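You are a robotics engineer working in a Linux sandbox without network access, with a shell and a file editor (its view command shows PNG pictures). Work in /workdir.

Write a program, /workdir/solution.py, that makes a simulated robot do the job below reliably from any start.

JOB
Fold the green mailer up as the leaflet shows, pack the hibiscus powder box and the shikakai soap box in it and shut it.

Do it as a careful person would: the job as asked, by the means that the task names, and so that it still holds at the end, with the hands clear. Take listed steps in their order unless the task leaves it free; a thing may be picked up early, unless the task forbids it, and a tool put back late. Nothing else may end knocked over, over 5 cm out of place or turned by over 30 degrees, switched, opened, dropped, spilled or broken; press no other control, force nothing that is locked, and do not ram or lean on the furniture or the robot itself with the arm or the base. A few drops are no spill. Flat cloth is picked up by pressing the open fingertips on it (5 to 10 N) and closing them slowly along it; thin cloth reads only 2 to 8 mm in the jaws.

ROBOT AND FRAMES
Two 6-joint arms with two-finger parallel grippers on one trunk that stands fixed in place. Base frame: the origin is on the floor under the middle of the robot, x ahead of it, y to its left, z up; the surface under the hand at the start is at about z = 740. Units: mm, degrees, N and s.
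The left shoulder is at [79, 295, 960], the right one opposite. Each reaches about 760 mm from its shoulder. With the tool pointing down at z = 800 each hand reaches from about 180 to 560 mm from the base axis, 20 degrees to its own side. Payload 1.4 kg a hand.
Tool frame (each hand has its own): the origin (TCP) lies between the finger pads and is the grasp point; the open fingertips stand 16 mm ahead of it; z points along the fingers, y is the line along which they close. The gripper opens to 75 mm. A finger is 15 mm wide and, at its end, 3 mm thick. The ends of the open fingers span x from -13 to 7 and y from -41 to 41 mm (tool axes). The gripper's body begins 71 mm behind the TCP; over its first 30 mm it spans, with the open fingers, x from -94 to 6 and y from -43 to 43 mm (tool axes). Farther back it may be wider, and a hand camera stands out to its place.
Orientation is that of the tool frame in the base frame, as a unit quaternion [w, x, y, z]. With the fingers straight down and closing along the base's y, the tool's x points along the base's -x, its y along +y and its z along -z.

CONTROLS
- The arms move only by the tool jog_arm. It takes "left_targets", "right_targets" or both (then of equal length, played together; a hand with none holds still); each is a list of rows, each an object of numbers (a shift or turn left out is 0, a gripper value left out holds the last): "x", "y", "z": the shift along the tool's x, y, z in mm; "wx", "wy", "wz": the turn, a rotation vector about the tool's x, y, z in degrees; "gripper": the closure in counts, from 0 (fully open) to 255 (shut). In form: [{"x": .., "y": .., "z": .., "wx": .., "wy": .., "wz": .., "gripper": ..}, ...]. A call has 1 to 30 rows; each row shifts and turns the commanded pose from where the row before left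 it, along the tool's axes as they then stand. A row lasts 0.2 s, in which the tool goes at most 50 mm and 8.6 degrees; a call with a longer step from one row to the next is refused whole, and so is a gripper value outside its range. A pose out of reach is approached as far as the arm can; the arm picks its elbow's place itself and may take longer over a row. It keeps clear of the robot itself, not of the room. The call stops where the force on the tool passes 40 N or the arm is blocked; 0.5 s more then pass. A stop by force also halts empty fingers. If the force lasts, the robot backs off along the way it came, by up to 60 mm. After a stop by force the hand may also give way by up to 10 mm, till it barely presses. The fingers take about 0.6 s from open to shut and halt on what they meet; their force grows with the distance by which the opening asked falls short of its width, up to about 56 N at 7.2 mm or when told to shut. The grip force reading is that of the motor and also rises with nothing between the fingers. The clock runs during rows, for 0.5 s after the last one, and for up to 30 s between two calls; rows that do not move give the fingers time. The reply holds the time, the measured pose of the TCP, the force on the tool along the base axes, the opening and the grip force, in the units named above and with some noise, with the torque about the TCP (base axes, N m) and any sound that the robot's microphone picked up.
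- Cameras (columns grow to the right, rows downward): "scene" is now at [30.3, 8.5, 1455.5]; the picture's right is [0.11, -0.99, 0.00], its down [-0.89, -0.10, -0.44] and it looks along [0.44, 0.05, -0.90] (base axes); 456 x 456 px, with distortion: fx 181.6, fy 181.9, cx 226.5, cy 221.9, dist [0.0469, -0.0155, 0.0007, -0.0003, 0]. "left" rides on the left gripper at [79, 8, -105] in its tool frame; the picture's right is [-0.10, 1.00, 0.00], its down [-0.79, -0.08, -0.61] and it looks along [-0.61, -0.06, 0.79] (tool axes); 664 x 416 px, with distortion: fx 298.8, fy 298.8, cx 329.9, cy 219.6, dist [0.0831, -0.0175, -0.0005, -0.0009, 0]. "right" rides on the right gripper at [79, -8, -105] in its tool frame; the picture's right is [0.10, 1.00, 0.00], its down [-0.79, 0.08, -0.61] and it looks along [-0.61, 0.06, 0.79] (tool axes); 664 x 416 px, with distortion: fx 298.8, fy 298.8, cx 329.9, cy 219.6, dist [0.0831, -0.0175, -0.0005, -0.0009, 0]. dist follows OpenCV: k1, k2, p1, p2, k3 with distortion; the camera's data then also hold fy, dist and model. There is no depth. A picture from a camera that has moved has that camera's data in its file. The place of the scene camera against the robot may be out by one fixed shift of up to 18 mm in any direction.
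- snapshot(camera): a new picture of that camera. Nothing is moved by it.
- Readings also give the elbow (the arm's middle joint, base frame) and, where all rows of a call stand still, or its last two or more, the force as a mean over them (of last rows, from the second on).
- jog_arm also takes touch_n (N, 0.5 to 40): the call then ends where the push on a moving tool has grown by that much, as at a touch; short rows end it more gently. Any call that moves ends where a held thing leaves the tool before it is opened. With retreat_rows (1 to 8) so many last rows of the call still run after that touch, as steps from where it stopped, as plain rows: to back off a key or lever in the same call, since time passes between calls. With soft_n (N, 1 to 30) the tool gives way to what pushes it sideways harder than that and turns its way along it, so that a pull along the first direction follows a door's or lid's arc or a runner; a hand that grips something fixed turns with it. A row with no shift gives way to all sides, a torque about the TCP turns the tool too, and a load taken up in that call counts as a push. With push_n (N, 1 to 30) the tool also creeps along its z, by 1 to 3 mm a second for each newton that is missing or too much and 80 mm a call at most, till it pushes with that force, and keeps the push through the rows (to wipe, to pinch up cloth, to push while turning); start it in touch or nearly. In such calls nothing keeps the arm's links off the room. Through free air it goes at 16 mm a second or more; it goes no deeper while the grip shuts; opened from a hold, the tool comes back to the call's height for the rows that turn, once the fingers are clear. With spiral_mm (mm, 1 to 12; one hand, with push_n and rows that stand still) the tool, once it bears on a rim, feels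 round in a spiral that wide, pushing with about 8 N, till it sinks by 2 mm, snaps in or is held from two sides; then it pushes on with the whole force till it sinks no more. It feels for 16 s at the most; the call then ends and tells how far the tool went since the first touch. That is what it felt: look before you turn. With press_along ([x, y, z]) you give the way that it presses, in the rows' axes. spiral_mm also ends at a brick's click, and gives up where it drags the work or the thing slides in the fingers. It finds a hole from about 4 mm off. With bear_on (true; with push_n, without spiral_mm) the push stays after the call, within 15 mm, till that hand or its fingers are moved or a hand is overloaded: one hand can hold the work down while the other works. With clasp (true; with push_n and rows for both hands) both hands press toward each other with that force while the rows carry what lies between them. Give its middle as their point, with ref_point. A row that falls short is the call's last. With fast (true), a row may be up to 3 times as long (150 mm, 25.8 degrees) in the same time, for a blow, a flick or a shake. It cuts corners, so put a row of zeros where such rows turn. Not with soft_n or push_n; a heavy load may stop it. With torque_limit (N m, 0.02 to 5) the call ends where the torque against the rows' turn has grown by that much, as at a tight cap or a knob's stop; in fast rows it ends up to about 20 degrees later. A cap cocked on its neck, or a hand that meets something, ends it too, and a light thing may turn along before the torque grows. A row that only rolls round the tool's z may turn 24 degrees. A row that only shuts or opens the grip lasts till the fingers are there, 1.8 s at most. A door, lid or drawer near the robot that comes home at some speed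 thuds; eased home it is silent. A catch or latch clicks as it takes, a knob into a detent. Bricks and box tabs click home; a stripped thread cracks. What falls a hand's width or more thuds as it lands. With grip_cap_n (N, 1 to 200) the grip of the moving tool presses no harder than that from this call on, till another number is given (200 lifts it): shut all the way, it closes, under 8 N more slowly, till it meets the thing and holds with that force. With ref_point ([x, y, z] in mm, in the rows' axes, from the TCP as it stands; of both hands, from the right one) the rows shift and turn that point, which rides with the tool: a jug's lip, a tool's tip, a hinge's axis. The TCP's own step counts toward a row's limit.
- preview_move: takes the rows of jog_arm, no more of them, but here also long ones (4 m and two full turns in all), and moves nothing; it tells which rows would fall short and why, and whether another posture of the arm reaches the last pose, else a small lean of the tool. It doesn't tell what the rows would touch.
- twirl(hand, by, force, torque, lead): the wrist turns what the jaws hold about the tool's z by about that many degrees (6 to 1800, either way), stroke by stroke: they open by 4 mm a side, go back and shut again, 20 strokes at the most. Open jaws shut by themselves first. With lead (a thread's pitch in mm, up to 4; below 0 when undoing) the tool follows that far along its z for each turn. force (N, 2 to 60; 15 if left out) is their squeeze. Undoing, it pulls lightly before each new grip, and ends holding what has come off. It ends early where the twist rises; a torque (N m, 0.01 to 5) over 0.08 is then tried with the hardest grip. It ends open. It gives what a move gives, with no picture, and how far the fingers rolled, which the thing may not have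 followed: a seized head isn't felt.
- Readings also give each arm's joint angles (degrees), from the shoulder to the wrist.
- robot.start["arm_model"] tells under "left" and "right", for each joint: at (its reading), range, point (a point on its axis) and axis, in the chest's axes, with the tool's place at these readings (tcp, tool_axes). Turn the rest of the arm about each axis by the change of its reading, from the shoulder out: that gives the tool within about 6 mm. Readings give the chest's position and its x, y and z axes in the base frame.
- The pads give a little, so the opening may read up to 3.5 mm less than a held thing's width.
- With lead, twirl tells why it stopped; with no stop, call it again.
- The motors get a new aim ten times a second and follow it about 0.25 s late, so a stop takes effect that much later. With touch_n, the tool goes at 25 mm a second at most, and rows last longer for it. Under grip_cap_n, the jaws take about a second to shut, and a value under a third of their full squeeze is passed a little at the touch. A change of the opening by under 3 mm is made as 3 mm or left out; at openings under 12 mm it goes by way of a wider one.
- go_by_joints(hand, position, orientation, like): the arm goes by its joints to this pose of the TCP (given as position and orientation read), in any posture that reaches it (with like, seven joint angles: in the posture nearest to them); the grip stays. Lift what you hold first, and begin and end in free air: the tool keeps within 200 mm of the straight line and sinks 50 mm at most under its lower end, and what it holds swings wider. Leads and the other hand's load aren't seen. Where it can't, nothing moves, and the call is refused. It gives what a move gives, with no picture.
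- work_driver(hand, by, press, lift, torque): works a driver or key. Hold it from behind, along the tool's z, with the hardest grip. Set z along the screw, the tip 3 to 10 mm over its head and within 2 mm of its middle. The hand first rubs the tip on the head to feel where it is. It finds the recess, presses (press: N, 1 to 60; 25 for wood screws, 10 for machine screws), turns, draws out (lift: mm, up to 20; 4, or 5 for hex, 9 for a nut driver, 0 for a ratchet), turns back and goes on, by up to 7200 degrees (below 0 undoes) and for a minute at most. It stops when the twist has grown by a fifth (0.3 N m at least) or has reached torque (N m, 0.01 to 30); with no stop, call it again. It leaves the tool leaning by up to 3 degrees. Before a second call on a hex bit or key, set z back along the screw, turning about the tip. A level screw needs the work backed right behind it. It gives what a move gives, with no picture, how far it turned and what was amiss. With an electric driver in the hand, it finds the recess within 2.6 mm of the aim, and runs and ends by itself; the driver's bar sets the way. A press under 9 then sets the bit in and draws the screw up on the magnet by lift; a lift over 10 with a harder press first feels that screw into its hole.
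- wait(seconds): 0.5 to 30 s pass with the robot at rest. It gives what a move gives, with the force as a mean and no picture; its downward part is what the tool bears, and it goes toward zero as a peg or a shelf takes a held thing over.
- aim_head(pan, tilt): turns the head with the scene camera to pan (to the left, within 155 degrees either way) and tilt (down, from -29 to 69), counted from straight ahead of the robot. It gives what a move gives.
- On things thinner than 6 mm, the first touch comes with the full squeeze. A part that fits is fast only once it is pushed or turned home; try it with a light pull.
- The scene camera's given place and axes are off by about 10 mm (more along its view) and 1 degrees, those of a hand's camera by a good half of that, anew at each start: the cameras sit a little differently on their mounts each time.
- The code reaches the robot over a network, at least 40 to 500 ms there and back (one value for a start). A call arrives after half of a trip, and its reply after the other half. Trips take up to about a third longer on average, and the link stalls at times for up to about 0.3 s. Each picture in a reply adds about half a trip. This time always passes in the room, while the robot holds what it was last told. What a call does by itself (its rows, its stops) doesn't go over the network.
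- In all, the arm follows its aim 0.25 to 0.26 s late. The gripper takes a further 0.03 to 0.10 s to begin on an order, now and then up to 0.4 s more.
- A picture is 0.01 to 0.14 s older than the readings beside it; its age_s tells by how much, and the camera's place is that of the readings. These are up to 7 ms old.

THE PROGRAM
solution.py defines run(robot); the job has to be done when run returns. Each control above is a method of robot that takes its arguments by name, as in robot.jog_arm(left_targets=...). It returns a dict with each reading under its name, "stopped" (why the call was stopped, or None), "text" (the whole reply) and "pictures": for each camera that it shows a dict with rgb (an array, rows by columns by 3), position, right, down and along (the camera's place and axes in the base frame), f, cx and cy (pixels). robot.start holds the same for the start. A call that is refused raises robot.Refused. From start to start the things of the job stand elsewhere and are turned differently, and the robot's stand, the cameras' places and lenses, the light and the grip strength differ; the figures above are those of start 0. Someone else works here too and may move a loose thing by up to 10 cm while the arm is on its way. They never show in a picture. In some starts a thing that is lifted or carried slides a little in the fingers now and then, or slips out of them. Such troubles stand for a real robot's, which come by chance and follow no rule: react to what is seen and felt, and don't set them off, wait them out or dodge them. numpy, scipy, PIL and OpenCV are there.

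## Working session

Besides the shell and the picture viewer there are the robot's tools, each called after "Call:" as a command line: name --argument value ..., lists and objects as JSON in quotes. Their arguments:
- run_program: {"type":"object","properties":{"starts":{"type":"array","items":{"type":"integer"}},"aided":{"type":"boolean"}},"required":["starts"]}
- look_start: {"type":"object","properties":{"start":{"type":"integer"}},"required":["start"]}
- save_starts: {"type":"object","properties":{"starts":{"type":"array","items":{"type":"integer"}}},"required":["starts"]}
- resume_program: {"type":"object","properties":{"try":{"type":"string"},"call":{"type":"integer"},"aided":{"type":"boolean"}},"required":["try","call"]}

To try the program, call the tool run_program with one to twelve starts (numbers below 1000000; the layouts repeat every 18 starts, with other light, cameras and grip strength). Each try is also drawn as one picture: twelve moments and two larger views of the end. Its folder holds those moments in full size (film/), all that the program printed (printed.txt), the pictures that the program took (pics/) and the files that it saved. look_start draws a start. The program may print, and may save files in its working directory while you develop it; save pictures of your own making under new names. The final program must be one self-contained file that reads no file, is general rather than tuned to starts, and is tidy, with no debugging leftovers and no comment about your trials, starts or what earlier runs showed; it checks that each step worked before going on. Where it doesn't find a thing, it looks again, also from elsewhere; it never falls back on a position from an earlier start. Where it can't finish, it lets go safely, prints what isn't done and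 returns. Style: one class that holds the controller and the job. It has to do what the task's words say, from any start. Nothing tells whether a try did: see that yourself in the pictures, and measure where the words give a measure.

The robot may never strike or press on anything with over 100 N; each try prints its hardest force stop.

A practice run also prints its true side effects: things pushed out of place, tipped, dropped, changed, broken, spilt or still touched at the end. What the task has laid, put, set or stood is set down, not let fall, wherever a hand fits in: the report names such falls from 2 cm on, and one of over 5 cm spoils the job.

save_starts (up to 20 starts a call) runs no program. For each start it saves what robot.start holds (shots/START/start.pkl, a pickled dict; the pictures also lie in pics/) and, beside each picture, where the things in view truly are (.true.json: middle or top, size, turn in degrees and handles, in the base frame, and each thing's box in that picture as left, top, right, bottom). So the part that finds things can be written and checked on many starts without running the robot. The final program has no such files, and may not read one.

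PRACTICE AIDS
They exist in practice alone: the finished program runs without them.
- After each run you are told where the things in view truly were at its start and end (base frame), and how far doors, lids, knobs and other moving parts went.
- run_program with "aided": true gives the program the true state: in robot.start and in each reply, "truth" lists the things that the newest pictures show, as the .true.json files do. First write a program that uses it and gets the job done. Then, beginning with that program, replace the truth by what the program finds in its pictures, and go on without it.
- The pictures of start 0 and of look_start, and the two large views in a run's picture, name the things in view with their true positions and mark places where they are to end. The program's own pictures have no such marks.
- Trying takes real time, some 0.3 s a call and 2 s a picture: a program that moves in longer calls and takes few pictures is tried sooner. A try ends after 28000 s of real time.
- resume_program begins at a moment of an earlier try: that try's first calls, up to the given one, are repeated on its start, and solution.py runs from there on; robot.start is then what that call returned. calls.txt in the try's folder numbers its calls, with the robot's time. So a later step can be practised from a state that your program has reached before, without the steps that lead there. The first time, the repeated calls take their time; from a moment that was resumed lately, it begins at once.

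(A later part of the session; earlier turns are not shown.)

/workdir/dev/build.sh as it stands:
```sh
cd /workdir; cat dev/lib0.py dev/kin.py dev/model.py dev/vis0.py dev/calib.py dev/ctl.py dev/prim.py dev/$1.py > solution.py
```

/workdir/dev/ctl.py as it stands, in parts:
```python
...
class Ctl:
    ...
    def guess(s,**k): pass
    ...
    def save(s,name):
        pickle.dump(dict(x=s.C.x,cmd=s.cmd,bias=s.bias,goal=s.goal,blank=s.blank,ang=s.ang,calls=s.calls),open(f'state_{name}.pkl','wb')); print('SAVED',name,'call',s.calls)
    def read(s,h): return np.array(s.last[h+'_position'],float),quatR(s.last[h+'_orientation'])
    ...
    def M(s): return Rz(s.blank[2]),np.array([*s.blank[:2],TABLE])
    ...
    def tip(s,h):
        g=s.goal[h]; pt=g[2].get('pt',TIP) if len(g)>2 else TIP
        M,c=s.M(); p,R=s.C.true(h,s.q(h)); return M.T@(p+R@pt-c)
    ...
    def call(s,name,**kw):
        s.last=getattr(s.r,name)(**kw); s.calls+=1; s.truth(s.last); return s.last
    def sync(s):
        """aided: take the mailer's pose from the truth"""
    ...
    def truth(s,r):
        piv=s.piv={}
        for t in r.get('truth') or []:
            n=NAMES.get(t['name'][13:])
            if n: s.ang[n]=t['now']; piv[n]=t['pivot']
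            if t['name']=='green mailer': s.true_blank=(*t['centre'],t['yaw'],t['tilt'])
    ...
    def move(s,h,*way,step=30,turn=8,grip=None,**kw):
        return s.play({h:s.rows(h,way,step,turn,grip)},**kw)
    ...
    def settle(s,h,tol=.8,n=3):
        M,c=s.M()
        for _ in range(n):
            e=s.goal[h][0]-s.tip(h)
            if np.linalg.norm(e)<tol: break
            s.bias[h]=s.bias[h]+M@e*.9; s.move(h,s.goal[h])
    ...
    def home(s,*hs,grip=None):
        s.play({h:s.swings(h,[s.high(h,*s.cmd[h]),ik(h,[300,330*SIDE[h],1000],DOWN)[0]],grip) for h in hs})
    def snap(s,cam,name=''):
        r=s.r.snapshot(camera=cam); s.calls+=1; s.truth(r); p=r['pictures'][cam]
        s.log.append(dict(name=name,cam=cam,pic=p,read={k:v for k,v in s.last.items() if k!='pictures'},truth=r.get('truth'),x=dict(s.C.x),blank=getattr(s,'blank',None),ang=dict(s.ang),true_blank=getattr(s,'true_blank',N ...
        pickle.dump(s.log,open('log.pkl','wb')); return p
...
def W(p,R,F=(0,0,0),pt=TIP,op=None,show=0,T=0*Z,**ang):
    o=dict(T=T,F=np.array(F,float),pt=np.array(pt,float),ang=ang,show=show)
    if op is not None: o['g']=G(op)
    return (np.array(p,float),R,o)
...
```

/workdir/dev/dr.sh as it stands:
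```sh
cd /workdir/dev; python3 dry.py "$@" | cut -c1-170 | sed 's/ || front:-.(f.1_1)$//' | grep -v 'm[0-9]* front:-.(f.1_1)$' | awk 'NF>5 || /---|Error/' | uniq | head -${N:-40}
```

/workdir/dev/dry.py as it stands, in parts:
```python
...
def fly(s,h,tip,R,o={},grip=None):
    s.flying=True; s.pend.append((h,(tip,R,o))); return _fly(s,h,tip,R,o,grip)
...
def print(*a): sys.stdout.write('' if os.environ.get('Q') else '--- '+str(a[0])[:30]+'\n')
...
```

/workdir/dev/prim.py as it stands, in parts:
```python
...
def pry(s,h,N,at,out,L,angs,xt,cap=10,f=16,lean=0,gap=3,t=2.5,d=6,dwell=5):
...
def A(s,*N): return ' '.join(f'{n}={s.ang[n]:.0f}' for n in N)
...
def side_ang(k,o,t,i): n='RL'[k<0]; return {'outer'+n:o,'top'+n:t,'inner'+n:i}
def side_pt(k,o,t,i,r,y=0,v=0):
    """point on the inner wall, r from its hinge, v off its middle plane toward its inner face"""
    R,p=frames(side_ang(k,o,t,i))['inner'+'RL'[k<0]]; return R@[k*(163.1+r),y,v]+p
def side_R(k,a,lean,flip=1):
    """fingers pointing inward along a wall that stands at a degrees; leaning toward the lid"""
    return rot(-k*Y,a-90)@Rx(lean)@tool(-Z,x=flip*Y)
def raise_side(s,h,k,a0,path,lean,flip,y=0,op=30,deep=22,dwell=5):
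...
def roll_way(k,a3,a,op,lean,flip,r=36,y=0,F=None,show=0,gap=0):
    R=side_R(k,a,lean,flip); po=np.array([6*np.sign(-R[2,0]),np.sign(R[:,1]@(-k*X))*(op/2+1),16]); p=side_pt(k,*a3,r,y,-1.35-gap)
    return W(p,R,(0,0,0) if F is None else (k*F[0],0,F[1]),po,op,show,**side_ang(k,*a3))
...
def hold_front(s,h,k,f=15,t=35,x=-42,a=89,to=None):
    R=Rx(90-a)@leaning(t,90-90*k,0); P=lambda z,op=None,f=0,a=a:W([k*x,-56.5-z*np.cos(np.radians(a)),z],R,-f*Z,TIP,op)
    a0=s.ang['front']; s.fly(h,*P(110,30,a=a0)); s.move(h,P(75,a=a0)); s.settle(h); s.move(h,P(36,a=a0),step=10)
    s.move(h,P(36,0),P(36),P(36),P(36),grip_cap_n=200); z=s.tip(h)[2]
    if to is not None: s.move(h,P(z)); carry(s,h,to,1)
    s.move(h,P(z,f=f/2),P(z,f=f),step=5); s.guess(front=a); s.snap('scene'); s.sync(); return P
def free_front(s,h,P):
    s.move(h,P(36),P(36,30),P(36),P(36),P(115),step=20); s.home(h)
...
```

```bash
cd /workdir/dev; cat >> prim.py <<'E'
def roll2(s,h,k,lean=28,r=16,y=0):
    n='RL'[k<0]; N=('outer'+n,'top'+n,'inner'+n,'back','bear'+n,'fear'+n); a0=[s.ang[n] for n in N[:3]]; o='left' if h=='right' else 'right'
    Q=lambda *a,**kw:roll_way(k,*a[:3],lean,-1,y=y,r=r,**kw)
    def st(t): print(t,A(s,*N),'e',s.tip(h)-s.goal[h][0],'F',s.M()[0].T@s.last[h+'_wrist_force'],'op',s.last[h+'_opening'],s.last[h+'_gripper_force'])
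    w=Q(a0,28,20,gap=22); s.fly(h,w[0]+Z*40+k*X*25,*w[1:]); s.move(h,w); s.settle(h); s.move(h,Q(a0,28,20),step=8); s.snap(o)
    s.move(h,Q(((a0[0]+90)/2,a0[1]+3,a0[2]+3),45,40,F=(-1,0)),Q((90,a0[1]+5,a0[2]+5),60,60,F=(-2,-1),show=1),step=10,turn=5); st('up')
    for t,i,a,F in ((30,18,70,(-5,-4)),(55,22,80,(-3,-7)),(75,25,88,(-1,-9)),(88,30,90,(1,-9))):
        s.move(h,Q((90,t,i),a,60,F=F),step=5,turn=4)
    st('top')
    def D(i,f,t=90): return Q((90,t,i),90,max(0,94.7-abs(side_pt(k,90,t,i,r,0,-1.35)[0])),F=f)
    s.move(h,*[D(30,(1,-9))]*3,grip_cap_n=200); st('straddle')
    for i in (50,70): s.move(h,*[D(i,(0,-9))]*3); st(i)
    R=side_R(k,90,lean,-1); P=lambda op,f,z=64-r:W([k*90.6,y,z],R,-f*Z,[6*np.sign(-R[2,0]),0,16],op)
    s.move(h,*[P(0,10)]*4,grip_cap_n=18); st('shut'); s.snap(o)
    s.move(h,*[P(0,20)]*3); st('press'); s.move(h,*[P(0,20)]*3,grip_cap_n=200); st('hard')
    s.move(h,*[P(30,0)]*3); st('open'); s.move(h,P(30,0,120)); s.snap(o)
E
cat > e38.py <<'E'
def run(robot):
    s=Ctl(robot,('065_start13','ears')); h='right'; N=('innerR','topR','outerR')
    P=hold_front(s,'left',1,18,t=42)
    pry(s,h,N,(163.1,0),X,62.2,(15,25,33),-Y,lean=26,dwell=3,d=0); s.guess(innerR=10); assert s.ang['innerR']+s.ang['topR']>4
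    raise_side(s,h,1,s.ang['innerR']+s.ang['topR'],((12,5,20),(30,5,20),(50,5,20),(70,5,20),(82,4,18)),30,-1,y=-5)
    assert s.ang['outerR']>20; s.save('raised')
    roll2(s,h,1)
    s.home(h); free_front(s,'left',P); s.snap('scene'); s.sync(); s.save('rolled')
E
sh dr.sh e38; cd ..; sh dev/build.sh e38
```

```text
--- ('innerR', 'topR', 'outerR')
--- raised
  FLY right 11/12 {'innerR': (4, 'f+1_0')} hands 148
--- up
--- top
--- straddle
--- 50
--- 70
r [91  0 48] m60 outerR:-4(f-1_0) topR:-4(f-1_0)
--- shut
r [91  0 48] m60 outerR:-4(f-1_0) topR:-4(f-1_0)
--- press
r [91  0 48] m60 outerR:-4(f-1_0) topR:-4(f-1_0)
--- hard
--- open
```

Call:
resume_program --try "065_start13" --call 231 --aided true

```text
start 13: the program ran to its end; ended at 728 s after 65 calls; force stops 0; side effects: none; picture: runs/066_start13/film.png
truly, at the start (base frame, mm): green mailer middle [409.0, -35.0, 741.0], turned -80.0 degrees; hibiscus powder box middle [502.0, 205.0, 749.0], turned 17.0 degrees; green mailer inside top [413.0, -35.0, 743.0], turned -80.0 degrees; shikakai soap box middle [372.0, 252.0, 749.0], turned -177.0 degrees; green mailer left inner wall middle [376.0, 156.0, 741.0], turned to 0.0 degrees (shut 90.0, open 0.0); green mailer left wall top middle [382.0, 122.0, 741.0], turned to 0.0 degrees (shut 90.0, open 0.0); green mailer left outer wall middle [388.0, 88.0, 741.0], turned to -0.0 degrees (shut 90.0, open 0.0); green mailer left front ear middle [304.0, 63.0, 741.0], turned to -0.0 degrees (shut 90.0, open 0.0); folded uniform shorts middle [378.0, -617.0, 763.0], turned -90.0 degrees; green mailer left back ear middle [475.0, 93.0, 741.0], turned to 0.0 degrees (shut 90.0, open 0.0); folded uniform shorts middle [366.0, -627.0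, 747.0], turned -91.0 degrees; green mailer right inner wall middle [442.0, -227.0, 741.0], turned to 0.0 degrees (shut 90.0, open 0.0); green mailer left lid wing middle [563.0, 98.0, 741.0], turned to 0.0 degrees (shut 90.0, open 0.0); green mailer front wall middle [323.0, -50.0, 741.0], turned to 0.0 degrees (shut 90.0, open 0.0); green mailer right front ear middle [343.0, -163.0, 741.0], turned to -0.0 degrees (shut 90.0, open 0.0); green mailer right wall top middle [436.0, -193.0, 741.0], turned to 0.0 degrees (shut 90.0, open 0.0)
truly, at the end (base frame, mm): green mailer middle [414.0, -11.0, 741.0], turned -90.0 degrees; hibiscus powder box middle [511.0, 214.0, 749.0], turned 13.0 degrees; green mailer inside top [418.0, -11.0, 743.0], turned -90.0 degrees; shikakai soap box middle [372.0, 252.0, 749.0], turned -177.0 degrees; green mailer right wall top middle [414.0, -142.0, 794.0], turned to 48.3 degrees (shut 90.0, open 0.0); green mailer right inner wall middle [414.0, -116.0, 815.0], turned to 46.6 degrees (shut 90.0, open 0.0); green mailer left inner wall middle [414.0, 184.0, 742.0], turned to 0.2 degrees (shut 90.0, open 0.0); green mailer right lid wing middle [487.0, -116.0, 859.0], turned to -1.4 degrees (shut 90.0, open 0.0); green mailer left lid wing middle [486.0, 95.0, 859.0], turned to 1.3 degrees (shut 90.0, open 0.0); green mailer right outer wall middle [414.0, -124.0, 766.0], turned to 51.6 degrees (shut 90.0, open 0.0); green mailer right front ear middle [380.0, -101.0, 773.0], turned to 89.4 degrees (shut 90.0, open 0.0); green mailer left wall top middle [414.0, 149.0, 742.0], turned to -0.3 degrees (shut 90.0, open 0.0); green mailer left front ear middle [380.0, 78.0, 773.0], turned to 92.8 degrees (shut 90.0, open 0.0); green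 mailer right back ear middle [450.0, -103.0, 775.0], turned to 84.5 degrees (shut 90.0, open 0.0); green mailer left outer wall middle [414.0, 114.0, 742.0], turned to 0.2 degrees (shut 90.0, open 0.0); green mailer left back ear middle [450.0, 80.0, 775.0], turned to 88.5 degrees (shut 90.0, open 0.0)
truly, parts that move: green mailer left inner wall turns from 90 (shut) to 0 (open) degrees: 0 at the start, 0 to 0.4 on the way, 0.2 at the end; green mailer left wall top turns from 90 (shut) to 0 (open) degrees: 0 at the start, -0.3 to 0 on the way, -0.3 at the end; green mailer left outer wall turns from 90 (shut) to 0 (open) degrees: -0 at the start, -0 to 0.4 on the way, 0.2 at the end; green mailer left front ear turns from 90 (shut) to 0 (open) degrees: -0 at the start, -0.9 to 155.1 on the way, 92.8 at the end; green mailer left back ear turns from 90 (shut) to 0 (open) degrees: 0 at the start, -1.2 to 148.3 on the way, 88.5 at the end; green mailer right inner wall turns from 90 (shut) to 0 (open) degrees: 0 at the start, 0 to 84.8 on the way, 46.6 at the end; green mailer left lid wing turns from 90 (shut) to 0 (open) degrees: 0 at the start, 0 to 6.9 on the way, 1.3 at the end; green mailer front wall turns from 90 (shut) to 0 (open) degrees: 0 at the start, 0 to 90.8 on the way, 85.9 at the end
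('innerR', 'topR', 'outerR') [0 -0 -0 g0 o65.7,-1.9 i0.6,0.6] [1 -1 0 g8 o63.3,-1.7 i4.7,0.5] [13 1 -0 g8 o61.0,12.6 i3.7,1.0] [23 1 -0 g12 o56.0,22.5 i3.5,2.1] [31 1 -0 g11 o51.8,29.2 i2.5,1.9] [31 1 -0 g11 o51.8,29.2 i2.7,2.1] rest [10.2, -1.6, 0.2]
raised outerR=42 topR=-1 innerR=10 (413.0, -10.0, 742.0, -90.0, 0)
SAVED raised call 270
up outerR=91 topR=7 innerR=19 back=81 bearR=91 fearR=97 e [-0.6 -1.3 -3.3] F [ 3.3 -1.1  2. ] op 59.8 0.0
top outerR=88 topR=83 innerR=53 back=82 bearR=89 fearR=94 e [ 6.5 -1.7 -4.9] F [-2.   1.6  5.2] op 60.3 1.1
straddle outerR=88 topR=84 innerR=60 back=83 bearR=89 fearR=93 e [  3.7  -4.9 -10.8] F [-0.7  1.1  4.3] op 23.3 1.1
50 outerR=89 topR=87 innerR=70 back=83 bearR=90 fearR=92 e [ 2.7 -5.  -8.4] F [0.  0.3 4.3] op 18.7 1.7
70 outerR=90 topR=87 innerR=76 back=84 bearR=92 fearR=92 e [ 1.2 -4.7 -5.8] F [-1.4  0.7  8.1] op 15.1 7.6
shut outerR=90 topR=84 innerR=81 back=84 bearR=90 fearR=92 e [-1.  -4.8 -4.2] F [-0.3  0.3  8.4] op 14.3 16.2
press outerR=90 topR=84 innerR=81 back=84 bearR=90 fearR=92 e [ 0.7 -8.4 -7.1] F [-0.7  0.9 18.2] op 14.1 15.5
hard outerR=90 topR=81 innerR=85 back=84 bearR=91 fearR=94 e [ 0.4 -7.6 -6.4] F [ 1.8 -2.  19.1] op 13.0 53.5
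open outerR=87 topR=72 innerR=70 back=84 bearR=89 fearR=89 e [-5.  -6.2 -5.4] F [-1.5 -0.7 -0.5] op 30.2 0.5
SAVED rolled call 296
```

```bash
cd /workdir; ls runs/066_start13/pics | grep png | tail; python3 - <<'E'
import pickle,numpy as np
from PIL import Image
L=pickle.load(open('runs/066_start13/log.pkl','rb')); L=[l for l in L if l['cam']=='left']
ims=[Image.fromarray(np.clip(l['pic']['rgb']*1.8,0,255).astype('u1')).rotate(180) for l in L[-2:]]
W=Image.new('RGB',(1328,416)); [W.paste(i,(664*k,0)) for k,i in enumerate(ims)]; W.save('pics/a.png')
for t in L[-2]['truth']:
    if 'mailer' in t['name'] and ('right' in t['name'] and ('inner' in t['name'] or 'top' in t['name'] or 'outer' in t['name'])): print({k:v for k,v in t.items() if k!='box'})
E
```

```text
280_scene.png
289_scene.png
320_right.png
328_left.png
338_left.png
343_left.png
347_scene.png
{'name': 'green mailer right wall top', 'centre': [413.0, -100.0, 805.0], 'moves': 'turns', 'axis': [-1.0, 0.0, 0.0], 'pivot': [413.0, -104.0, 804.0], 'now': 84.0, 'shut_open': [90.0, 0.0]}
{'name': 'green mailer right inner wall', 'centre': [413.0, -89.0, 775.0], 'handles': [[413.0, -83.0, 753.0]], 'moves': 'turns', 'axis': [-1.0, 0.0, 0.0], 'pivot': [413.0, -97.0, 805.0], 'now': 81.0, 'shut_open': [90.0, 0.0]}
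{'name': 'green mailer right outer wall', 'centre': [413.0, -104.0, 773.0], 'moves': 'turns', 'axis': [-1.0, 0.0, 0.0], 'pivot': [413.0, -104.0, 741.0], 'now': 90.1, 'shut_open': [90.0, 0.0]}
```

View /workdir/pics/a.png

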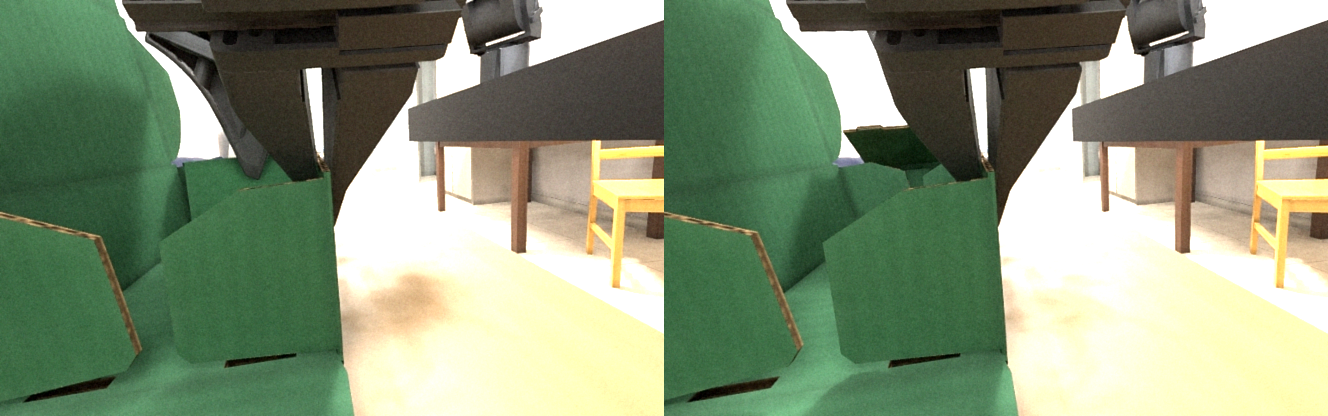

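```bash
cd /workdir/dev; cat > e39.py <<'E'
def run(robot):
    s=Ctl(robot,('066_start13','raised')); h='right'; s.pose={'left':s.goal['left']}; k=1; lean=28; y=3
    n='R'; N=('outer'+n,'top'+n,'inner'+n,'back','bear'+n,'fear'+n); a0=[s.ang[n] for n in N[:3]]; o='left'; r=48
    Q=lambda *a,**kw:roll_way(k,*a[:3],lean,-1,y=y,r=r,**kw)
    def st(t): print(t,A(s,*N),'e',s.tip(h)-s.goal[h][0],'F',s.M()[0].T@s.last[h+'_wrist_force'],'op',s.last[h+'_opening'],s.last[h+'_gripper_force'])
    r=40; w=Q(a0,28,20,gap=22); s.fly(h,w[0]+Z*40+k*X*25,*w[1:]); s.move(h,w); s.settle(h); s.move(h,Q(a0,28,20),step=8); s.snap(o)
    s.move(h,Q(((a0[0]+90)/2,a0[1]+5,a0[2]+8),45,40,F=(-1,0)),Q((90,a0[1]+10,a0[2]+12),60,60,F=(-2,-1)),step=10,turn=5); st('up')
    s.move(h,Q((90,35,35),75,75,F=(-2,-3)),Q((90,55,45),88,75,F=(-1,-4)),step=10,turn=5); st('level')
    def D(t,i,f): return Q((90,t,i),90,max(0,95.5-abs(side_pt(k,90,t,i,r,0,-1.35)[0])),F=f)
    r=46
    for t,i in ((65,55),(72,65),(78,75)): s.move(h,*[D(t,i,(0,-3))]*3,step=5); st((t,i))
    R=side_R(k,90,lean,-1); P=lambda op,f,z=18:W([k*90.6,y,z],R,-f*Z,[6*np.sign(-R[2,0]),0,16],op)
    for cap in (8,14,22,35,200): s.move(h,*[P(0,0)]*6,grip_cap_n=cap); st(cap)
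    s.move(h,*[P(30,0)]*3); st('open'); s.move(h,P(30,0,120)); s.snap(o); st('end')
E
sh dr.sh e39; cd ..; sh dev/build.sh e39
```

```text
--- up
--- level
--- (65, 55)
--- (72, 65)
--- (78, 75)
r [91  3 18] m59 outerR:-4(f-1_0) topR:-5(f+1_1) innerR:-7(f+1_1) bearR:-4(f-1_0) fearR:-4(f+1_1)
--- 8
r [91  3 18] m59 outerR:-4(f-1_0) topR:-5(f+1_1) innerR:-7(f+1_1) bearR:-4(f-1_0) fearR:-4(f+1_1)
--- 14
r [91  3 18] m59 outerR:-4(f-1_0) topR:-5(f+1_1) innerR:-7(f+1_1) bearR:-4(f-1_0) fearR:-4(f+1_1)
--- 22
r [91  3 18] m59 outerR:-4(f-1_0) topR:-5(f+1_1) innerR:-7(f+1_1) bearR:-4(f-1_0) fearR:-4(f+1_1)
--- 35
r [91  3 18] m59 outerR:-4(f-1_0) topR:-5(f+1_1) innerR:-7(f+1_1) bearR:-4(f-1_0) fearR:-4(f+1_1)
--- 200
r [91  3 18] m59 innerR:-4(f+1_0)
--- open
--- end
```

Call:
resume_program --try "066_start13" --call 270 --aided true

```text
start 13: the program ran to its end; ended at 718 s after 18 calls; force stops 0; side effects: hair mailer front is still touched; picture: runs/067_start13/film.png
truly, at the start (base frame, mm): green mailer middle [409.0, -35.0, 741.0], turned -80.0 degrees; hibiscus powder box middle [502.0, 205.0, 749.0], turned 17.0 degrees; green mailer inside top [413.0, -35.0, 743.0], turned -80.0 degrees; shikakai soap box middle [372.0, 252.0, 749.0], turned -177.0 degrees; green mailer left inner wall middle [376.0, 156.0, 741.0], turned to 0.0 degrees (shut 90.0, open 0.0); green mailer left wall top middle [382.0, 122.0, 741.0], turned to 0.0 degrees (shut 90.0, open 0.0); green mailer left outer wall middle [388.0, 88.0, 741.0], turned to -0.0 degrees (shut 90.0, open 0.0); green mailer left front ear middle [304.0, 63.0, 741.0], turned to -0.0 degrees (shut 90.0, open 0.0); folded uniform shorts middle [378.0, -617.0, 763.0], turned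 -90.0 degrees; green mailer left back ear middle [475.0, 93.0, 741.0], turned to 0.0 degrees (shut 90.0, open 0.0); folded uniform shorts middle [366.0, -627.0, 747.0], turned -91.0 degrees; green mailer right inner wall middle [442.0, -227.0, 741.0], turned to 0.0 degrees (shut 90.0, open 0.0); green mailer left lid wing middle [563.0, 98.0, 741.0], turned to 0.0 degrees (shut 90.0, open 0.0); green mailer front wall middle [323.0, -50.0, 741.0], turned to 0.0 degrees (shut 90.0, open 0.0); green mailer right front ear middle [343.0, -163.0, 741.0], turned to -0.0 degrees (shut 90.0, open 0.0); green mailer right wall top middle [436.0, -193.0, 741.0], turned to 0.0 degrees (shut 90.0, open 0.0)
truly, at the end (base frame, mm): green mailer middle [414.0, -10.0, 742.0], turned -90.0 degrees; hibiscus powder box middle [511.0, 214.0, 749.0], turned 13.0 degrees; green mailer inside top [418.0, -10.0, 743.0], turned -90.0 degrees; shikakai soap box middle [372.0, 252.0, 749.0], turned -177.0 degrees; green mailer left front ear middle [381.0, 78.0, 772.0], turned to 92.8 degrees (shut 90.0, open 0.0); green mailer front wall middle [356.0, -10.0, 773.0], turned to 88.6 degrees (shut 90.0, open 0.0); green mailer right inner wall middle [414.0, -112.0, 808.0], turned to 62.5 degrees (shut 90.0, open 0.0); green mailer right lid wing middle [486.0, -115.0, 859.0], turned to -1.4 degrees (shut 90.0, open 0.0); green mailer right wall top middle [414.0, -142.0, 795.0], turned to 47.2 degrees (shut 90.0, open 0.0); green mailer left back ear middle [449.0, 80.0, 775.0], turned to 88.5 degrees (shut 90.0, open 0.0); green mailer right front ear middle [382.0, -101.0, 772.0], turned to 89.3 degrees (shut 90.0, open 0.0); green mailer left outer wall middle [413.0, 115.0, 742.0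], turned to 0.2 degrees (shut 90.0, open 0.0); green mailer right back ear middle [450.0, -102.0, 775.0], turned to 84.5 degrees (shut 90.0, open 0.0); green mailer right outer wall middle [414.0, -123.0, 766.0], turned to 51.8 degrees (shut 90.0, open 0.0); green mailer lid middle [485.0, -10.0, 859.0], turned to 0.7 degrees (shut 90.0, open 0.0); green mailer back wall middle [474.0, -10.0, 773.0], turned to 82.3 degrees (shut 90.0, open 0.0)
truly, parts that move: green mailer left inner wall turns from 90 (shut) to 0 (open) degrees: 0 at the start, 0 to 0.3 on the way, 0.3 at the end; green mailer left wall top turns from 90 (shut) to 0 (open) degrees: 0 at the start, -0.3 to 0 on the way, -0.3 at the end; green mailer left outer wall turns from 90 (shut) to 0 (open) degrees: -0 at the start, -0 to 0.2 on the way, 0.2 at the end; green mailer left front ear turns from 90 (shut) to 0 (open) degrees: -0 at the start, -0 to 92.9 on the way, 92.8 at the end; green mailer left back ear turns from 90 (shut) to 0 (open) degrees: 0 at the start, 0 to 88.6 on the way, 88.5 at the end; green mailer right inner wall turns from 90 (shut) to 0 (open) degrees: 0 at the start, 0 to 110.9 on the way, 62.5 at the end; green mailer left lid wing turns from 90 (shut) to 0 (open) degrees: 0 at the start, 0 to 1.5 on the way, 1.4 at the end; green mailer front wall turns from 90 (shut) to 0 (open) degrees: 0 at the start, 0 to 89 on the way, 88.6 at the end
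up outerR=91 topR=10 innerR=25 back=81 bearR=91 fearR=97 e [ 1.2 -5.5 -5.6] F [ 2.8 -2.   0.2] op 59.8 0.0
level outerR=91 topR=60 innerR=44 back=81 bearR=91 fearR=97 e [ 1.4 -5.2 -3.8] F [ 4.6 -4.5  2.8] op 74.8 0.1
(65, 55) outerR=88 topR=77 innerR=46 back=82 bearR=90 fearR=97 e [ 1.6 -5.  -2.3] F [ 0.4 -0.8  2.3] op 48.7 0.0
(72, 65) outerR=90 topR=82 innerR=52 back=83 bearR=95 fearR=97 e [ 0.2 -3.1  1. ] F [ 0.2 -0.2  3.4] op 40.9 0.9
(78, 75) outerR=90 topR=84 innerR=66 back=83 bearR=94 fearR=96 e [ 0.4 -2.2  2.3] F [-0.1 -0.3  3.1] op 31.1 0.9
8 outerR=90 topR=84 innerR=81 back=84 bearR=92 fearR=92 e [-3.6  0.1  4.9] F [-0.3 -0.7  3.6] op 20.4 8.3
14 outerR=90 topR=81 innerR=84 back=84 bearR=91 fearR=92 e [-3.7 -0.   4.9] F [ 0.1 -1.8  3.4] op 19.3 11.6
22 outerR=90 topR=75 innerR=95 back=84 bearR=91 fearR=92 e [-3.2 -0.3  5. ] F [ 1.8 -1.3  4.6] op 16.4 17.1
35 outerR=90 topR=69 innerR=111 back=84 bearR=90 fearR=90 e [ 0.3 -0.2  4.8] F [ 1.8 -1.8  2.8] op 8.6 29.8
200 outerR=90 topR=69 innerR=111 back=84 bearR=90 fearR=90 e [-0.1 -0.4  4.9] F [ 0.7 -0.8  4.2] op 8.4 53.8
open outerR=89 topR=67 innerR=94 back=84 bearR=89 fearR=89 e [-2.9  0.3  3.7] F [-1.3  0.   1.3] op 30.4 0.2
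end outerR=52 topR=47 innerR=62 back=82 bearR=84 fearR=89 e [-1.4 -2.2 -4. ] F [ 0.1 -0.5 -1. ] op 30.4 0.0
```

```bash
cd /workdir/dev; python3 - <<'E'
s=open('e39.py').read()
i=s.index("    for cap in")
s=s[:i]+'''    s.move(h,*[P(0,0)]*8,grip_cap_n=200); st('shut'); s.save('shut')
    s.move(h,*[P(0,0)]*6,grip_cap_n=13); st('light')
    for f in (10,18,25,30): s.move(h,*[P(0,f,s.tip(h)[2])]*3,step=3); st(f)
    s.move(h,*[P(30,0)]*3,step=5); st('open'); s.move(h,P(30,0,120)); s.snap(o); st('end')
'''
open('e39.py','w').write(s.replace('z=18:','z=22:'))
E
cd ..; sh dev/build.sh e39
```

```text
(no output)
```

Call:
resume_program --try "066_start13" --call 270 --aided true

```text
start 13: the program ran to its end; ended at 726 s after 19 calls; force stops 1, the hardest at 40 N; side effects: hair mailer front is still touched; picture: runs/068_start13/film.png
truly, at the start (base frame, mm): green mailer middle [409.0, -35.0, 741.0], turned -80.0 degrees; hibiscus powder box middle [502.0, 205.0, 749.0], turned 17.0 degrees; green mailer inside top [413.0, -35.0, 743.0], turned -80.0 degrees; shikakai soap box middle [372.0, 252.0, 749.0], turned -177.0 degrees; green mailer left inner wall middle [376.0, 156.0, 741.0], turned to 0.0 degrees (shut 90.0, open 0.0); green mailer left wall top middle [382.0, 122.0, 741.0], turned to 0.0 degrees (shut 90.0, open 0.0); green mailer left outer wall middle [388.0, 88.0, 741.0], turned to -0.0 degrees (shut 90.0, open 0.0); green mailer left front ear middle [304.0, 63.0, 741.0], turned to -0.0 degrees (shut 90.0, open 0.0); folded uniform shorts middle [378.0, -617.0, 763.0], turned -90.0 degrees; green mailer left back ear middle [475.0, 93.0, 741.0], turned to 0.0 degrees (shut 90.0, open 0.0); folded uniform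 shorts middle [366.0, -627.0, 747.0], turned -91.0 degrees; green mailer right inner wall middle [442.0, -227.0, 741.0], turned to 0.0 degrees (shut 90.0, open 0.0); green mailer left lid wing middle [563.0, 98.0, 741.0], turned to 0.0 degrees (shut 90.0, open 0.0); green mailer front wall middle [323.0, -50.0, 741.0], turned to 0.0 degrees (shut 90.0, open 0.0); green mailer right front ear middle [343.0, -163.0, 741.0], turned to -0.0 degrees (shut 90.0, open 0.0); green mailer right wall top middle [436.0, -193.0, 741.0], turned to 0.0 degrees (shut 90.0, open 0.0)
truly, at the end (base frame, mm): green mailer middle [416.0, -10.0, 742.0], turned -90.0 degrees; hibiscus powder box middle [511.0, 214.0, 749.0], turned 13.0 degrees; green mailer inside top [420.0, -10.0, 743.0], turned -90.0 degrees; shikakai soap box middle [372.0, 252.0, 749.0], turned -177.0 degrees; green mailer left front ear middle [383.0, 79.0, 773.0], turned to 92.8 degrees (shut 90.0, open 0.0); green mailer front wall middle [359.0, -10.0, 773.0], turned to 88.4 degrees (shut 90.0, open 0.0); green mailer right wall top middle [417.0, -100.0, 805.0], turned to 77.5 degrees (shut 90.0, open 0.0); green mailer right lid wing middle [478.0, -114.0, 860.0], turned to -1.4 degrees (shut 90.0, open 0.0); green mailer right inner wall middle [417.0, -96.0, 775.0], turned to 101.6 degrees (shut 90.0, open 0.0); green mailer right outer wall middle [417.0, -103.0, 773.0], turned to 89.7 degrees (shut 90.0, open 0.0); green mailer right front ear middle [385.0, -100.0, 772.0], turned to 89.5 degrees (shut 90.0, open 0.0); green mailer left back ear middle [448.0, 81.0, 773.0], turned to 88.5 degrees (shut 90.0, open 0.0); green mailer right back ear middle [449.0, -99.0, 773.0], turned to 89.5 degrees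 (shut 90.0, open 0.0); green mailer left outer wall middle [415.0, 115.0, 742.0], turned to 0.2 degrees (shut 90.0, open 0.0); green mailer lid middle [477.0, -9.0, 859.0], turned to 0.6 degrees (shut 90.0, open 0.0); green mailer back wall middle [474.0, -9.0, 773.0], turned to 87.9 degrees (shut 90.0, open 0.0)
truly, parts that move: green mailer left inner wall turns from 90 (shut) to 0 (open) degrees: 0 at the start, 0 to 0 on the way, 0 at the end; green mailer left wall top turns from 90 (shut) to 0 (open) degrees: 0 at the start, -0.3 to 0 on the way, -0.3 at the end; green mailer left outer wall turns from 90 (shut) to 0 (open) degrees: -0 at the start, -0 to 0.2 on the way, 0.2 at the end; green mailer left front ear turns from 90 (shut) to 0 (open) degrees: -0 at the start, -0 to 92.9 on the way, 92.8 at the end; green mailer left back ear turns from 90 (shut) to 0 (open) degrees: 0 at the start, 0 to 88.6 on the way, 88.5 at the end; green mailer right inner wall turns from 90 (shut) to 0 (open) degrees: 0 at the start, 0 to 113.1 on the way, 101.6 at the end; green mailer left lid wing turns from 90 (shut) to 0 (open) degrees: 0 at the start, 0 to 0 on the way, 0 at the end; green mailer front wall turns from 90 (shut) to 0 (open) degrees: 0 at the start, 0 to 88.7 on the way, 88.4 at the end
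up outerR=91 topR=10 innerR=24 back=81 bearR=91 fearR=97 e [ 1.4 -5.  -5.4] F [ 3.  -0.6  0.2] op 59.8 0.1
level outerR=91 topR=60 innerR=45 back=81 bearR=92 fearR=97 e [ 2.1 -4.9 -3.4] F [ 1.8 -1.8  3.9] op 74.8 0.1
(65, 55) outerR=89 topR=76 innerR=46 back=82 bearR=90 fearR=97 e [ 2.2 -4.4 -1.8] F [ 0.5 -1.5  1.8] op 48.7 0.1
(72, 65) outerR=90 topR=80 innerR=54 back=82 bearR=95 fearR=97 e [ 0.2 -2.4  1. ] F [-1.   0.6  3.4] op 40.9 0.6
(78, 75) outerR=90 topR=81 innerR=69 back=83 bearR=94 fearR=96 e [ 0.1 -2.   3. ] F [-0.4  0.   3.7] op 31.1 1.0
shut outerR=90 topR=67 innerR=113 back=83 bearR=90 fearR=90 e [-0.1  0.1  5.2] F [ 0.2 -0.   2.8] op 8.4 53.8
SAVED shut call 281
light outerR=90 topR=67 innerR=113 back=83 bearR=90 fearR=90 e [0.3 0.3 5.2] F [-0.2 -1.   3.3] op 8.8 13.8
10 outerR=90 topR=67 innerR=113 back=83 bearR=90 fearR=90 e [ 0.7 -1.1 -1.2] F [-0.6 -0.9  9.8] op 8.8 14.1
18 outerR=90 topR=70 innerR=110 back=83 bearR=90 fearR=90 e [ 1.1 -3.7 -2.1] F [ 0.8 -0.1 15.6] op 9.0 13.9
25 outerR=90 topR=79 innerR=101 back=83 bearR=90 fearR=90 e [ 3.  -6.8 -5. ] F [ 0.1  0.3 22.4] op 9.2 15.3
   >> 286 heard: click, click
30 outerR=90 topR=80 innerR=100 back=87 bearR=90 fearR=90 e [  4.5  -9.3 -11.1] F [-0.8  1.7 23.4] op 9.2 15.8
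   >> 287 stopped in row 2 (right hand): the force on the tool passed its limit at 40 N (the reading
open outerR=90 topR=78 innerR=101 back=88 bearR=90 fearR=90 e [  5.8 -10.2 -18.3] F [-1.3  2.   0.4] op 27.3 0.4
end outerR=90 topR=78 innerR=102 back=88 bearR=90 fearR=90 e [  2.2  -6.9 -11.1] F [ 2.  -3.1 -1.6] op 30.2 0.1
```

```bash
cd /workdir/dev; python3 - <<'E'
s=open('ctl.py').read()
s=s.replace("s.calls+=1; s.truth(s.last); return s.last","s.calls+=1; s.truth(s.last); s.clicks=getattr(s,'clicks',0)+sum(l.count('click') for l in s.last['text'].split('\\n') if l.startswith('heard')); return s.last")
open('ctl.py','w').write(s)
E
cat >> prim.py <<'E'
def lock_side(s,h,k,lean=28,y=3):
    n='RL'[k<0]; N=('outer'+n,'top'+n,'inner'+n,'back'); a0=[42,0,10]; o='left' if h=='right' else 'right'; s.clicks=0
    Q=lambda *a,r=40,**kw:roll_way(k,*a[:3],lean,-1,y=y,r=r,**kw)
    def st(t): print(t,A(s,*N),'e',s.tip(h)-s.goal[h][0],'op',s.last[h+'_opening'],s.last[h+'_gripper_force'])
    w=Q(a0,28,20,gap=22); s.fly(h,w[0]+Z*40+k*X*25,*w[1:]); s.move(h,w); s.settle(h); s.move(h,Q(a0,28,20),step=8); s.snap(o)
    s.move(h,Q(((a0[0]+90)/2,a0[1]+5,a0[2]+8),45,40,F=(-1,0)),Q((90,a0[1]+10,a0[2]+12),60,60,F=(-2,-1)),step=10,turn=5)
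    s.move(h,Q((90,35,35),75,75,F=(-2,-3)),Q((90,55,45),88,75,F=(-1,-4)),step=10,turn=5)
    def D(t,i,f): return Q((90,t,i),90,max(0,95.5-abs(side_pt(k,90,t,i,44,0,-1.35)[0])),F=f,r=44)
    for t,i in ((65,55),(72,65),(78,75)): s.move(h,*[D(t,i,(0,-3))]*3,step=5)
    st('down'); R=side_R(k,90,lean,-1); P=lambda op,f,z=24:W([k*90.6,y,z],R,-f*Z,[6*np.sign(-R[2,0]),0,16],op)
    for i in range(3):
        s.move(h,*[P(0,0)]*8,grip_cap_n=200); st('shut'); s.move(h,*[P(0,0)]*6,grip_cap_n=14); z=s.tip(h)[2]
        for f in (12,20,24,27,30):
            s.move(h,*[P(0,f,z)]*2,step=3)
            if s.tip(h)[2]<10: break
        st(f); s.move(h,*[P(0,0,s.tip(h)[2])]*2,step=3)
        if s.clicks>=2 and i>0: break
        s.move(h,*[P(14,0,s.tip(h)[2])]*3); s.move(h,P(14,0))
    s.move(h,*[P(26,0,s.tip(h)[2])]*3,grip_cap_n=200); s.move(h,P(26,0,120)); s.snap(o); st('end'); s.guess(**side_ang(k,90,85,95))
def side(s,k):
    h,o=('right','left')[::k]; n='RL'[k<0]; N=('inner'+n,'top'+n,'outer'+n)
    P=hold_front(s,o,k,18,t=42)
    pry(s,h,N,(163.1*k,0),X*k,62.2,(15,25,33),-Y,lean=26,dwell=3,d=0); s.guess(**{N[0]:10}); assert s.ang[N[0]]+s.ang[N[1]]>4
    raise_side(s,h,k,s.ang[N[0]]+s.ang[N[1]],((12,5,20),(30,5,20),(50,5,20),(70,5,20),(82,4,18)),30,-1,y=-5)
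    assert s.ang[N[2]]>20
    lock_side(s,h,k); s.home(h); free_front(s,o,P); s.snap('scene'); s.sync()
E
cat > e40.py <<'E'
def run(robot):
    s=Ctl(robot,('065_start13','ears'))
    side(s,1); s.save('sideR'); side(s,-1); s.save('tray')
E
sh dr.sh e40 | grep -v -- '---' | grep -v '\[-*91 '; cd ..; sh dev/build.sh e40
```

```text
(no output)
```

Call:
resume_program --try "065_start13" --call 231 --aided true

```text
start 13: the program crashed; ended at 858 s after 112 calls; force stops 0; side effects: hair mailer front is still touched; picture: runs/069_start13/film.png
truly, at the start (base frame, mm): green mailer middle [409.0, -35.0, 741.0], turned -80.0 degrees; hibiscus powder box middle [502.0, 205.0, 749.0], turned 17.0 degrees; green mailer inside top [413.0, -35.0, 743.0], turned -80.0 degrees; shikakai soap box middle [372.0, 252.0, 749.0], turned -177.0 degrees; green mailer left inner wall middle [376.0, 156.0, 741.0], turned to 0.0 degrees (shut 90.0, open 0.0); green mailer left wall top middle [382.0, 122.0, 741.0], turned to 0.0 degrees (shut 90.0, open 0.0); green mailer left outer wall middle [388.0, 88.0, 741.0], turned to -0.0 degrees (shut 90.0, open 0.0); green mailer left front ear middle [304.0, 63.0, 741.0], turned to -0.0 degrees (shut 90.0, open 0.0); folded uniform shorts middle [378.0, -617.0, 763.0], turned -90.0 degrees; green mailer left back ear middle [475.0, 93.0, 741.0], turned to 0.0 degrees (shut 90.0, open 0.0); folded uniform shorts middle [366.0, -627.0, 747.0], turned -91.0 degrees; green mailer right inner wall middle [442.0, -227.0, 741.0], turned to 0.0 degrees (shut 90.0, open 0.0); green mailer left lid wing middle [563.0, 98.0, 741.0], turned to 0.0 degrees (shut 90.0, open 0.0); green mailer front wall middle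 [323.0, -50.0, 741.0], turned to 0.0 degrees (shut 90.0, open 0.0); green mailer right front ear middle [343.0, -163.0, 741.0], turned to -0.0 degrees (shut 90.0, open 0.0); green mailer right wall top middle [436.0, -193.0, 741.0], turned to 0.0 degrees (shut 90.0, open 0.0)
truly, at the end (base frame, mm): green mailer middle [415.0, -9.0, 742.0], turned -89.0 degrees; hibiscus powder box middle [514.0, 214.0, 749.0], turned 13.0 degrees; green mailer inside top [419.0, -9.0, 743.0], turned -89.0 degrees; shikakai soap box middle [377.0, 246.0, 749.0], turned -176.0 degrees; green mailer front wall middle [358.0, -10.0, 773.0], turned to 89.0 degrees (shut 90.0, open 0.0); green mailer right inner wall middle [416.0, -96.0, 775.0], turned to 101.4 degrees (shut 90.0, open 0.0); green mailer right wall top middle [416.0, -99.0, 805.0], turned to 77.8 degrees (shut 90.0, open 0.0); green mailer right outer wall middle [416.0, -103.0, 773.0], turned to 89.7 degrees (shut 90.0, open 0.0); green mailer right back ear middle [448.0, -99.0, 773.0], turned to 89.5 degrees (shut 90.0, open 0.0); green mailer left inner wall middle [413.0, 185.0, 748.0], turned to 10.1 degrees (shut 90.0, open 0.0); green mailer left wall top middle [413.0, 151.0, 743.0], turned to -1.4 degrees (shut 90.0, open 0.0); green mailer left lid wing middle [476.0, 96.0, 861.0], turned to -1.4 degrees (shut 90.0, open 0.0); green mailer back wall middle [472.0, -9.0, 774.0], turned to 87.9 degrees (shut 90.0, open 0.0); green mailer left outer wall middle [413.0, 116.0, 743.0], turned to 0.1 degrees (shut 90.0, open 0.0); green mailer left front ear middle [382.0, 79.0, 773.0], turned to 92.7 degrees (shut 90.0, open 0.0); green mailer left back ear middle [446.0, 82.0, 773.0], turned to 88.4 degrees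 (shut 90.0, open 0.0)
truly, parts that move: green mailer left inner wall turns from 90 (shut) to 0 (open) degrees: 0 at the start, 0 to 30.5 on the way, 10.1 at the end; green mailer left wall top turns from 90 (shut) to 0 (open) degrees: 0 at the start, -1.5 to 0.7 on the way, -1.4 at the end; green mailer left outer wall turns from 90 (shut) to 0 (open) degrees: -0 at the start, -0.1 to 0.2 on the way, 0.1 at the end; green mailer left front ear turns from 90 (shut) to 0 (open) degrees: -0 at the start, -0 to 92.9 on the way, 92.7 at the end; green mailer left back ear turns from 90 (shut) to 0 (open) degrees: 0 at the start, 0 to 88.6 on the way, 88.4 at the end; green mailer right inner wall turns from 90 (shut) to 0 (open) degrees: 0 at the start, 0 to 107.9 on the way, 101.4 at the end; green mailer left lid wing turns from 90 (shut) to 0 (open) degrees: 0 at the start, -2.4 to 1.5 on the way, -1.4 at the end; green mailer front wall turns from 90 (shut) to 0 (open) degrees: 0 at the start, 0 to 89 on the way, 89 at the end
('innerR', 'topR', 'outerR') [0 -0 -0 g0 o67.7,-2.1 i2.6,0.4] [0 -0 0 g6 o64.0,-2.2 i5.0,0.3] [14 0 -0 g9 o60.8,12.6 i5.3,0.9] [23 1 -0 g9 o56.5,22.0 i3.7,1.4] [31 1 -0 g9 o52.0,29.3 i2.4,1.7] [31 1 -0 g8 o52.5,29.2 i2.9,1.6] rest [10.2, -1.5, 0.1]
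raised outerR=40 topR=-1 innerR=10 (414.0, -10.0, 742.0, -90.0, 0)
down outerR=90 topR=78 innerR=76 back=82 e [ 1.  -0.1  0.4] op 29.0 0.9
shut outerR=90 topR=72 innerR=108 back=83 e [0.6 1.3 1.8] op 8.4 54.3
   >> 284 heard: click, click
30 outerR=90 topR=80 innerR=101 back=87 e [  5.   -7.7 -11.6] op 9.0 17.1
shut outerR=90 topR=79 innerR=102 back=88 e [ 0.9  1.6 -0. ] op 8.6 53.5
30 outerR=90 topR=79 innerR=102 back=88 e [  5.2  -7.6 -11.4] op 9.0 16.9
end outerR=90 topR=78 innerR=101 back=88 e [ 2.   0.1 -5.3] op 26.0 0.1
SAVED sideR call 304
('innerL', 'topL', 'outerL') [0 -0 -0 g0 o68.4,-0.5 i3.3,1.7] [0 -0 -0 g6 o66.2,-0.1 i7.0,1.8] [13 0 -0 g10 o64.4,13.6 i8.9,2.0] [23 1 -0 g9 o58.5,23.2 i5.6,2.6] [30 1 -0 g10 o54.1,29.8 i4.5,2.4] [30 1 -0 g10 o54.7,30.1 i5.1,2.7] rest [9.9, -1.5, 0.1]
   >> 327 the left wrist leant on something, up to 20 N | stopped in row 21 (left hand): the arm was
   >> 328 the left forearm leant on something, up to 17 N | stopped in row 4 (left hand): the arm wa
   >> 329 the left forearm leant on something, up to 19 N | stopped in row 3 (left hand): the arm wa
   >> 330 the left forearm leant on something, up to 12 N | stopped in row 3 (left hand): the arm wa
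   >> 331 the left forearm leant on something, up to 11 N | stopped in row 3 (left hand): the arm wa
   >> 332 the left forearm leant on something, up to 30 N
raised outerL=0 topL=-1 innerL=10 (415.0, -9.0, 742.0, -89.0, 0)
Traceback (most recent call last):
  File "solution.py", line 665, in run
    side(s,1); s.save('sideR'); side(s,-1); s.save('tray')
                                ~~~~^^^^^^
  File "solution.py", line 661, in side
    assert s.ang[N[2]]>20
           ^^^^^^^^^^^^^^
AssertionError
```

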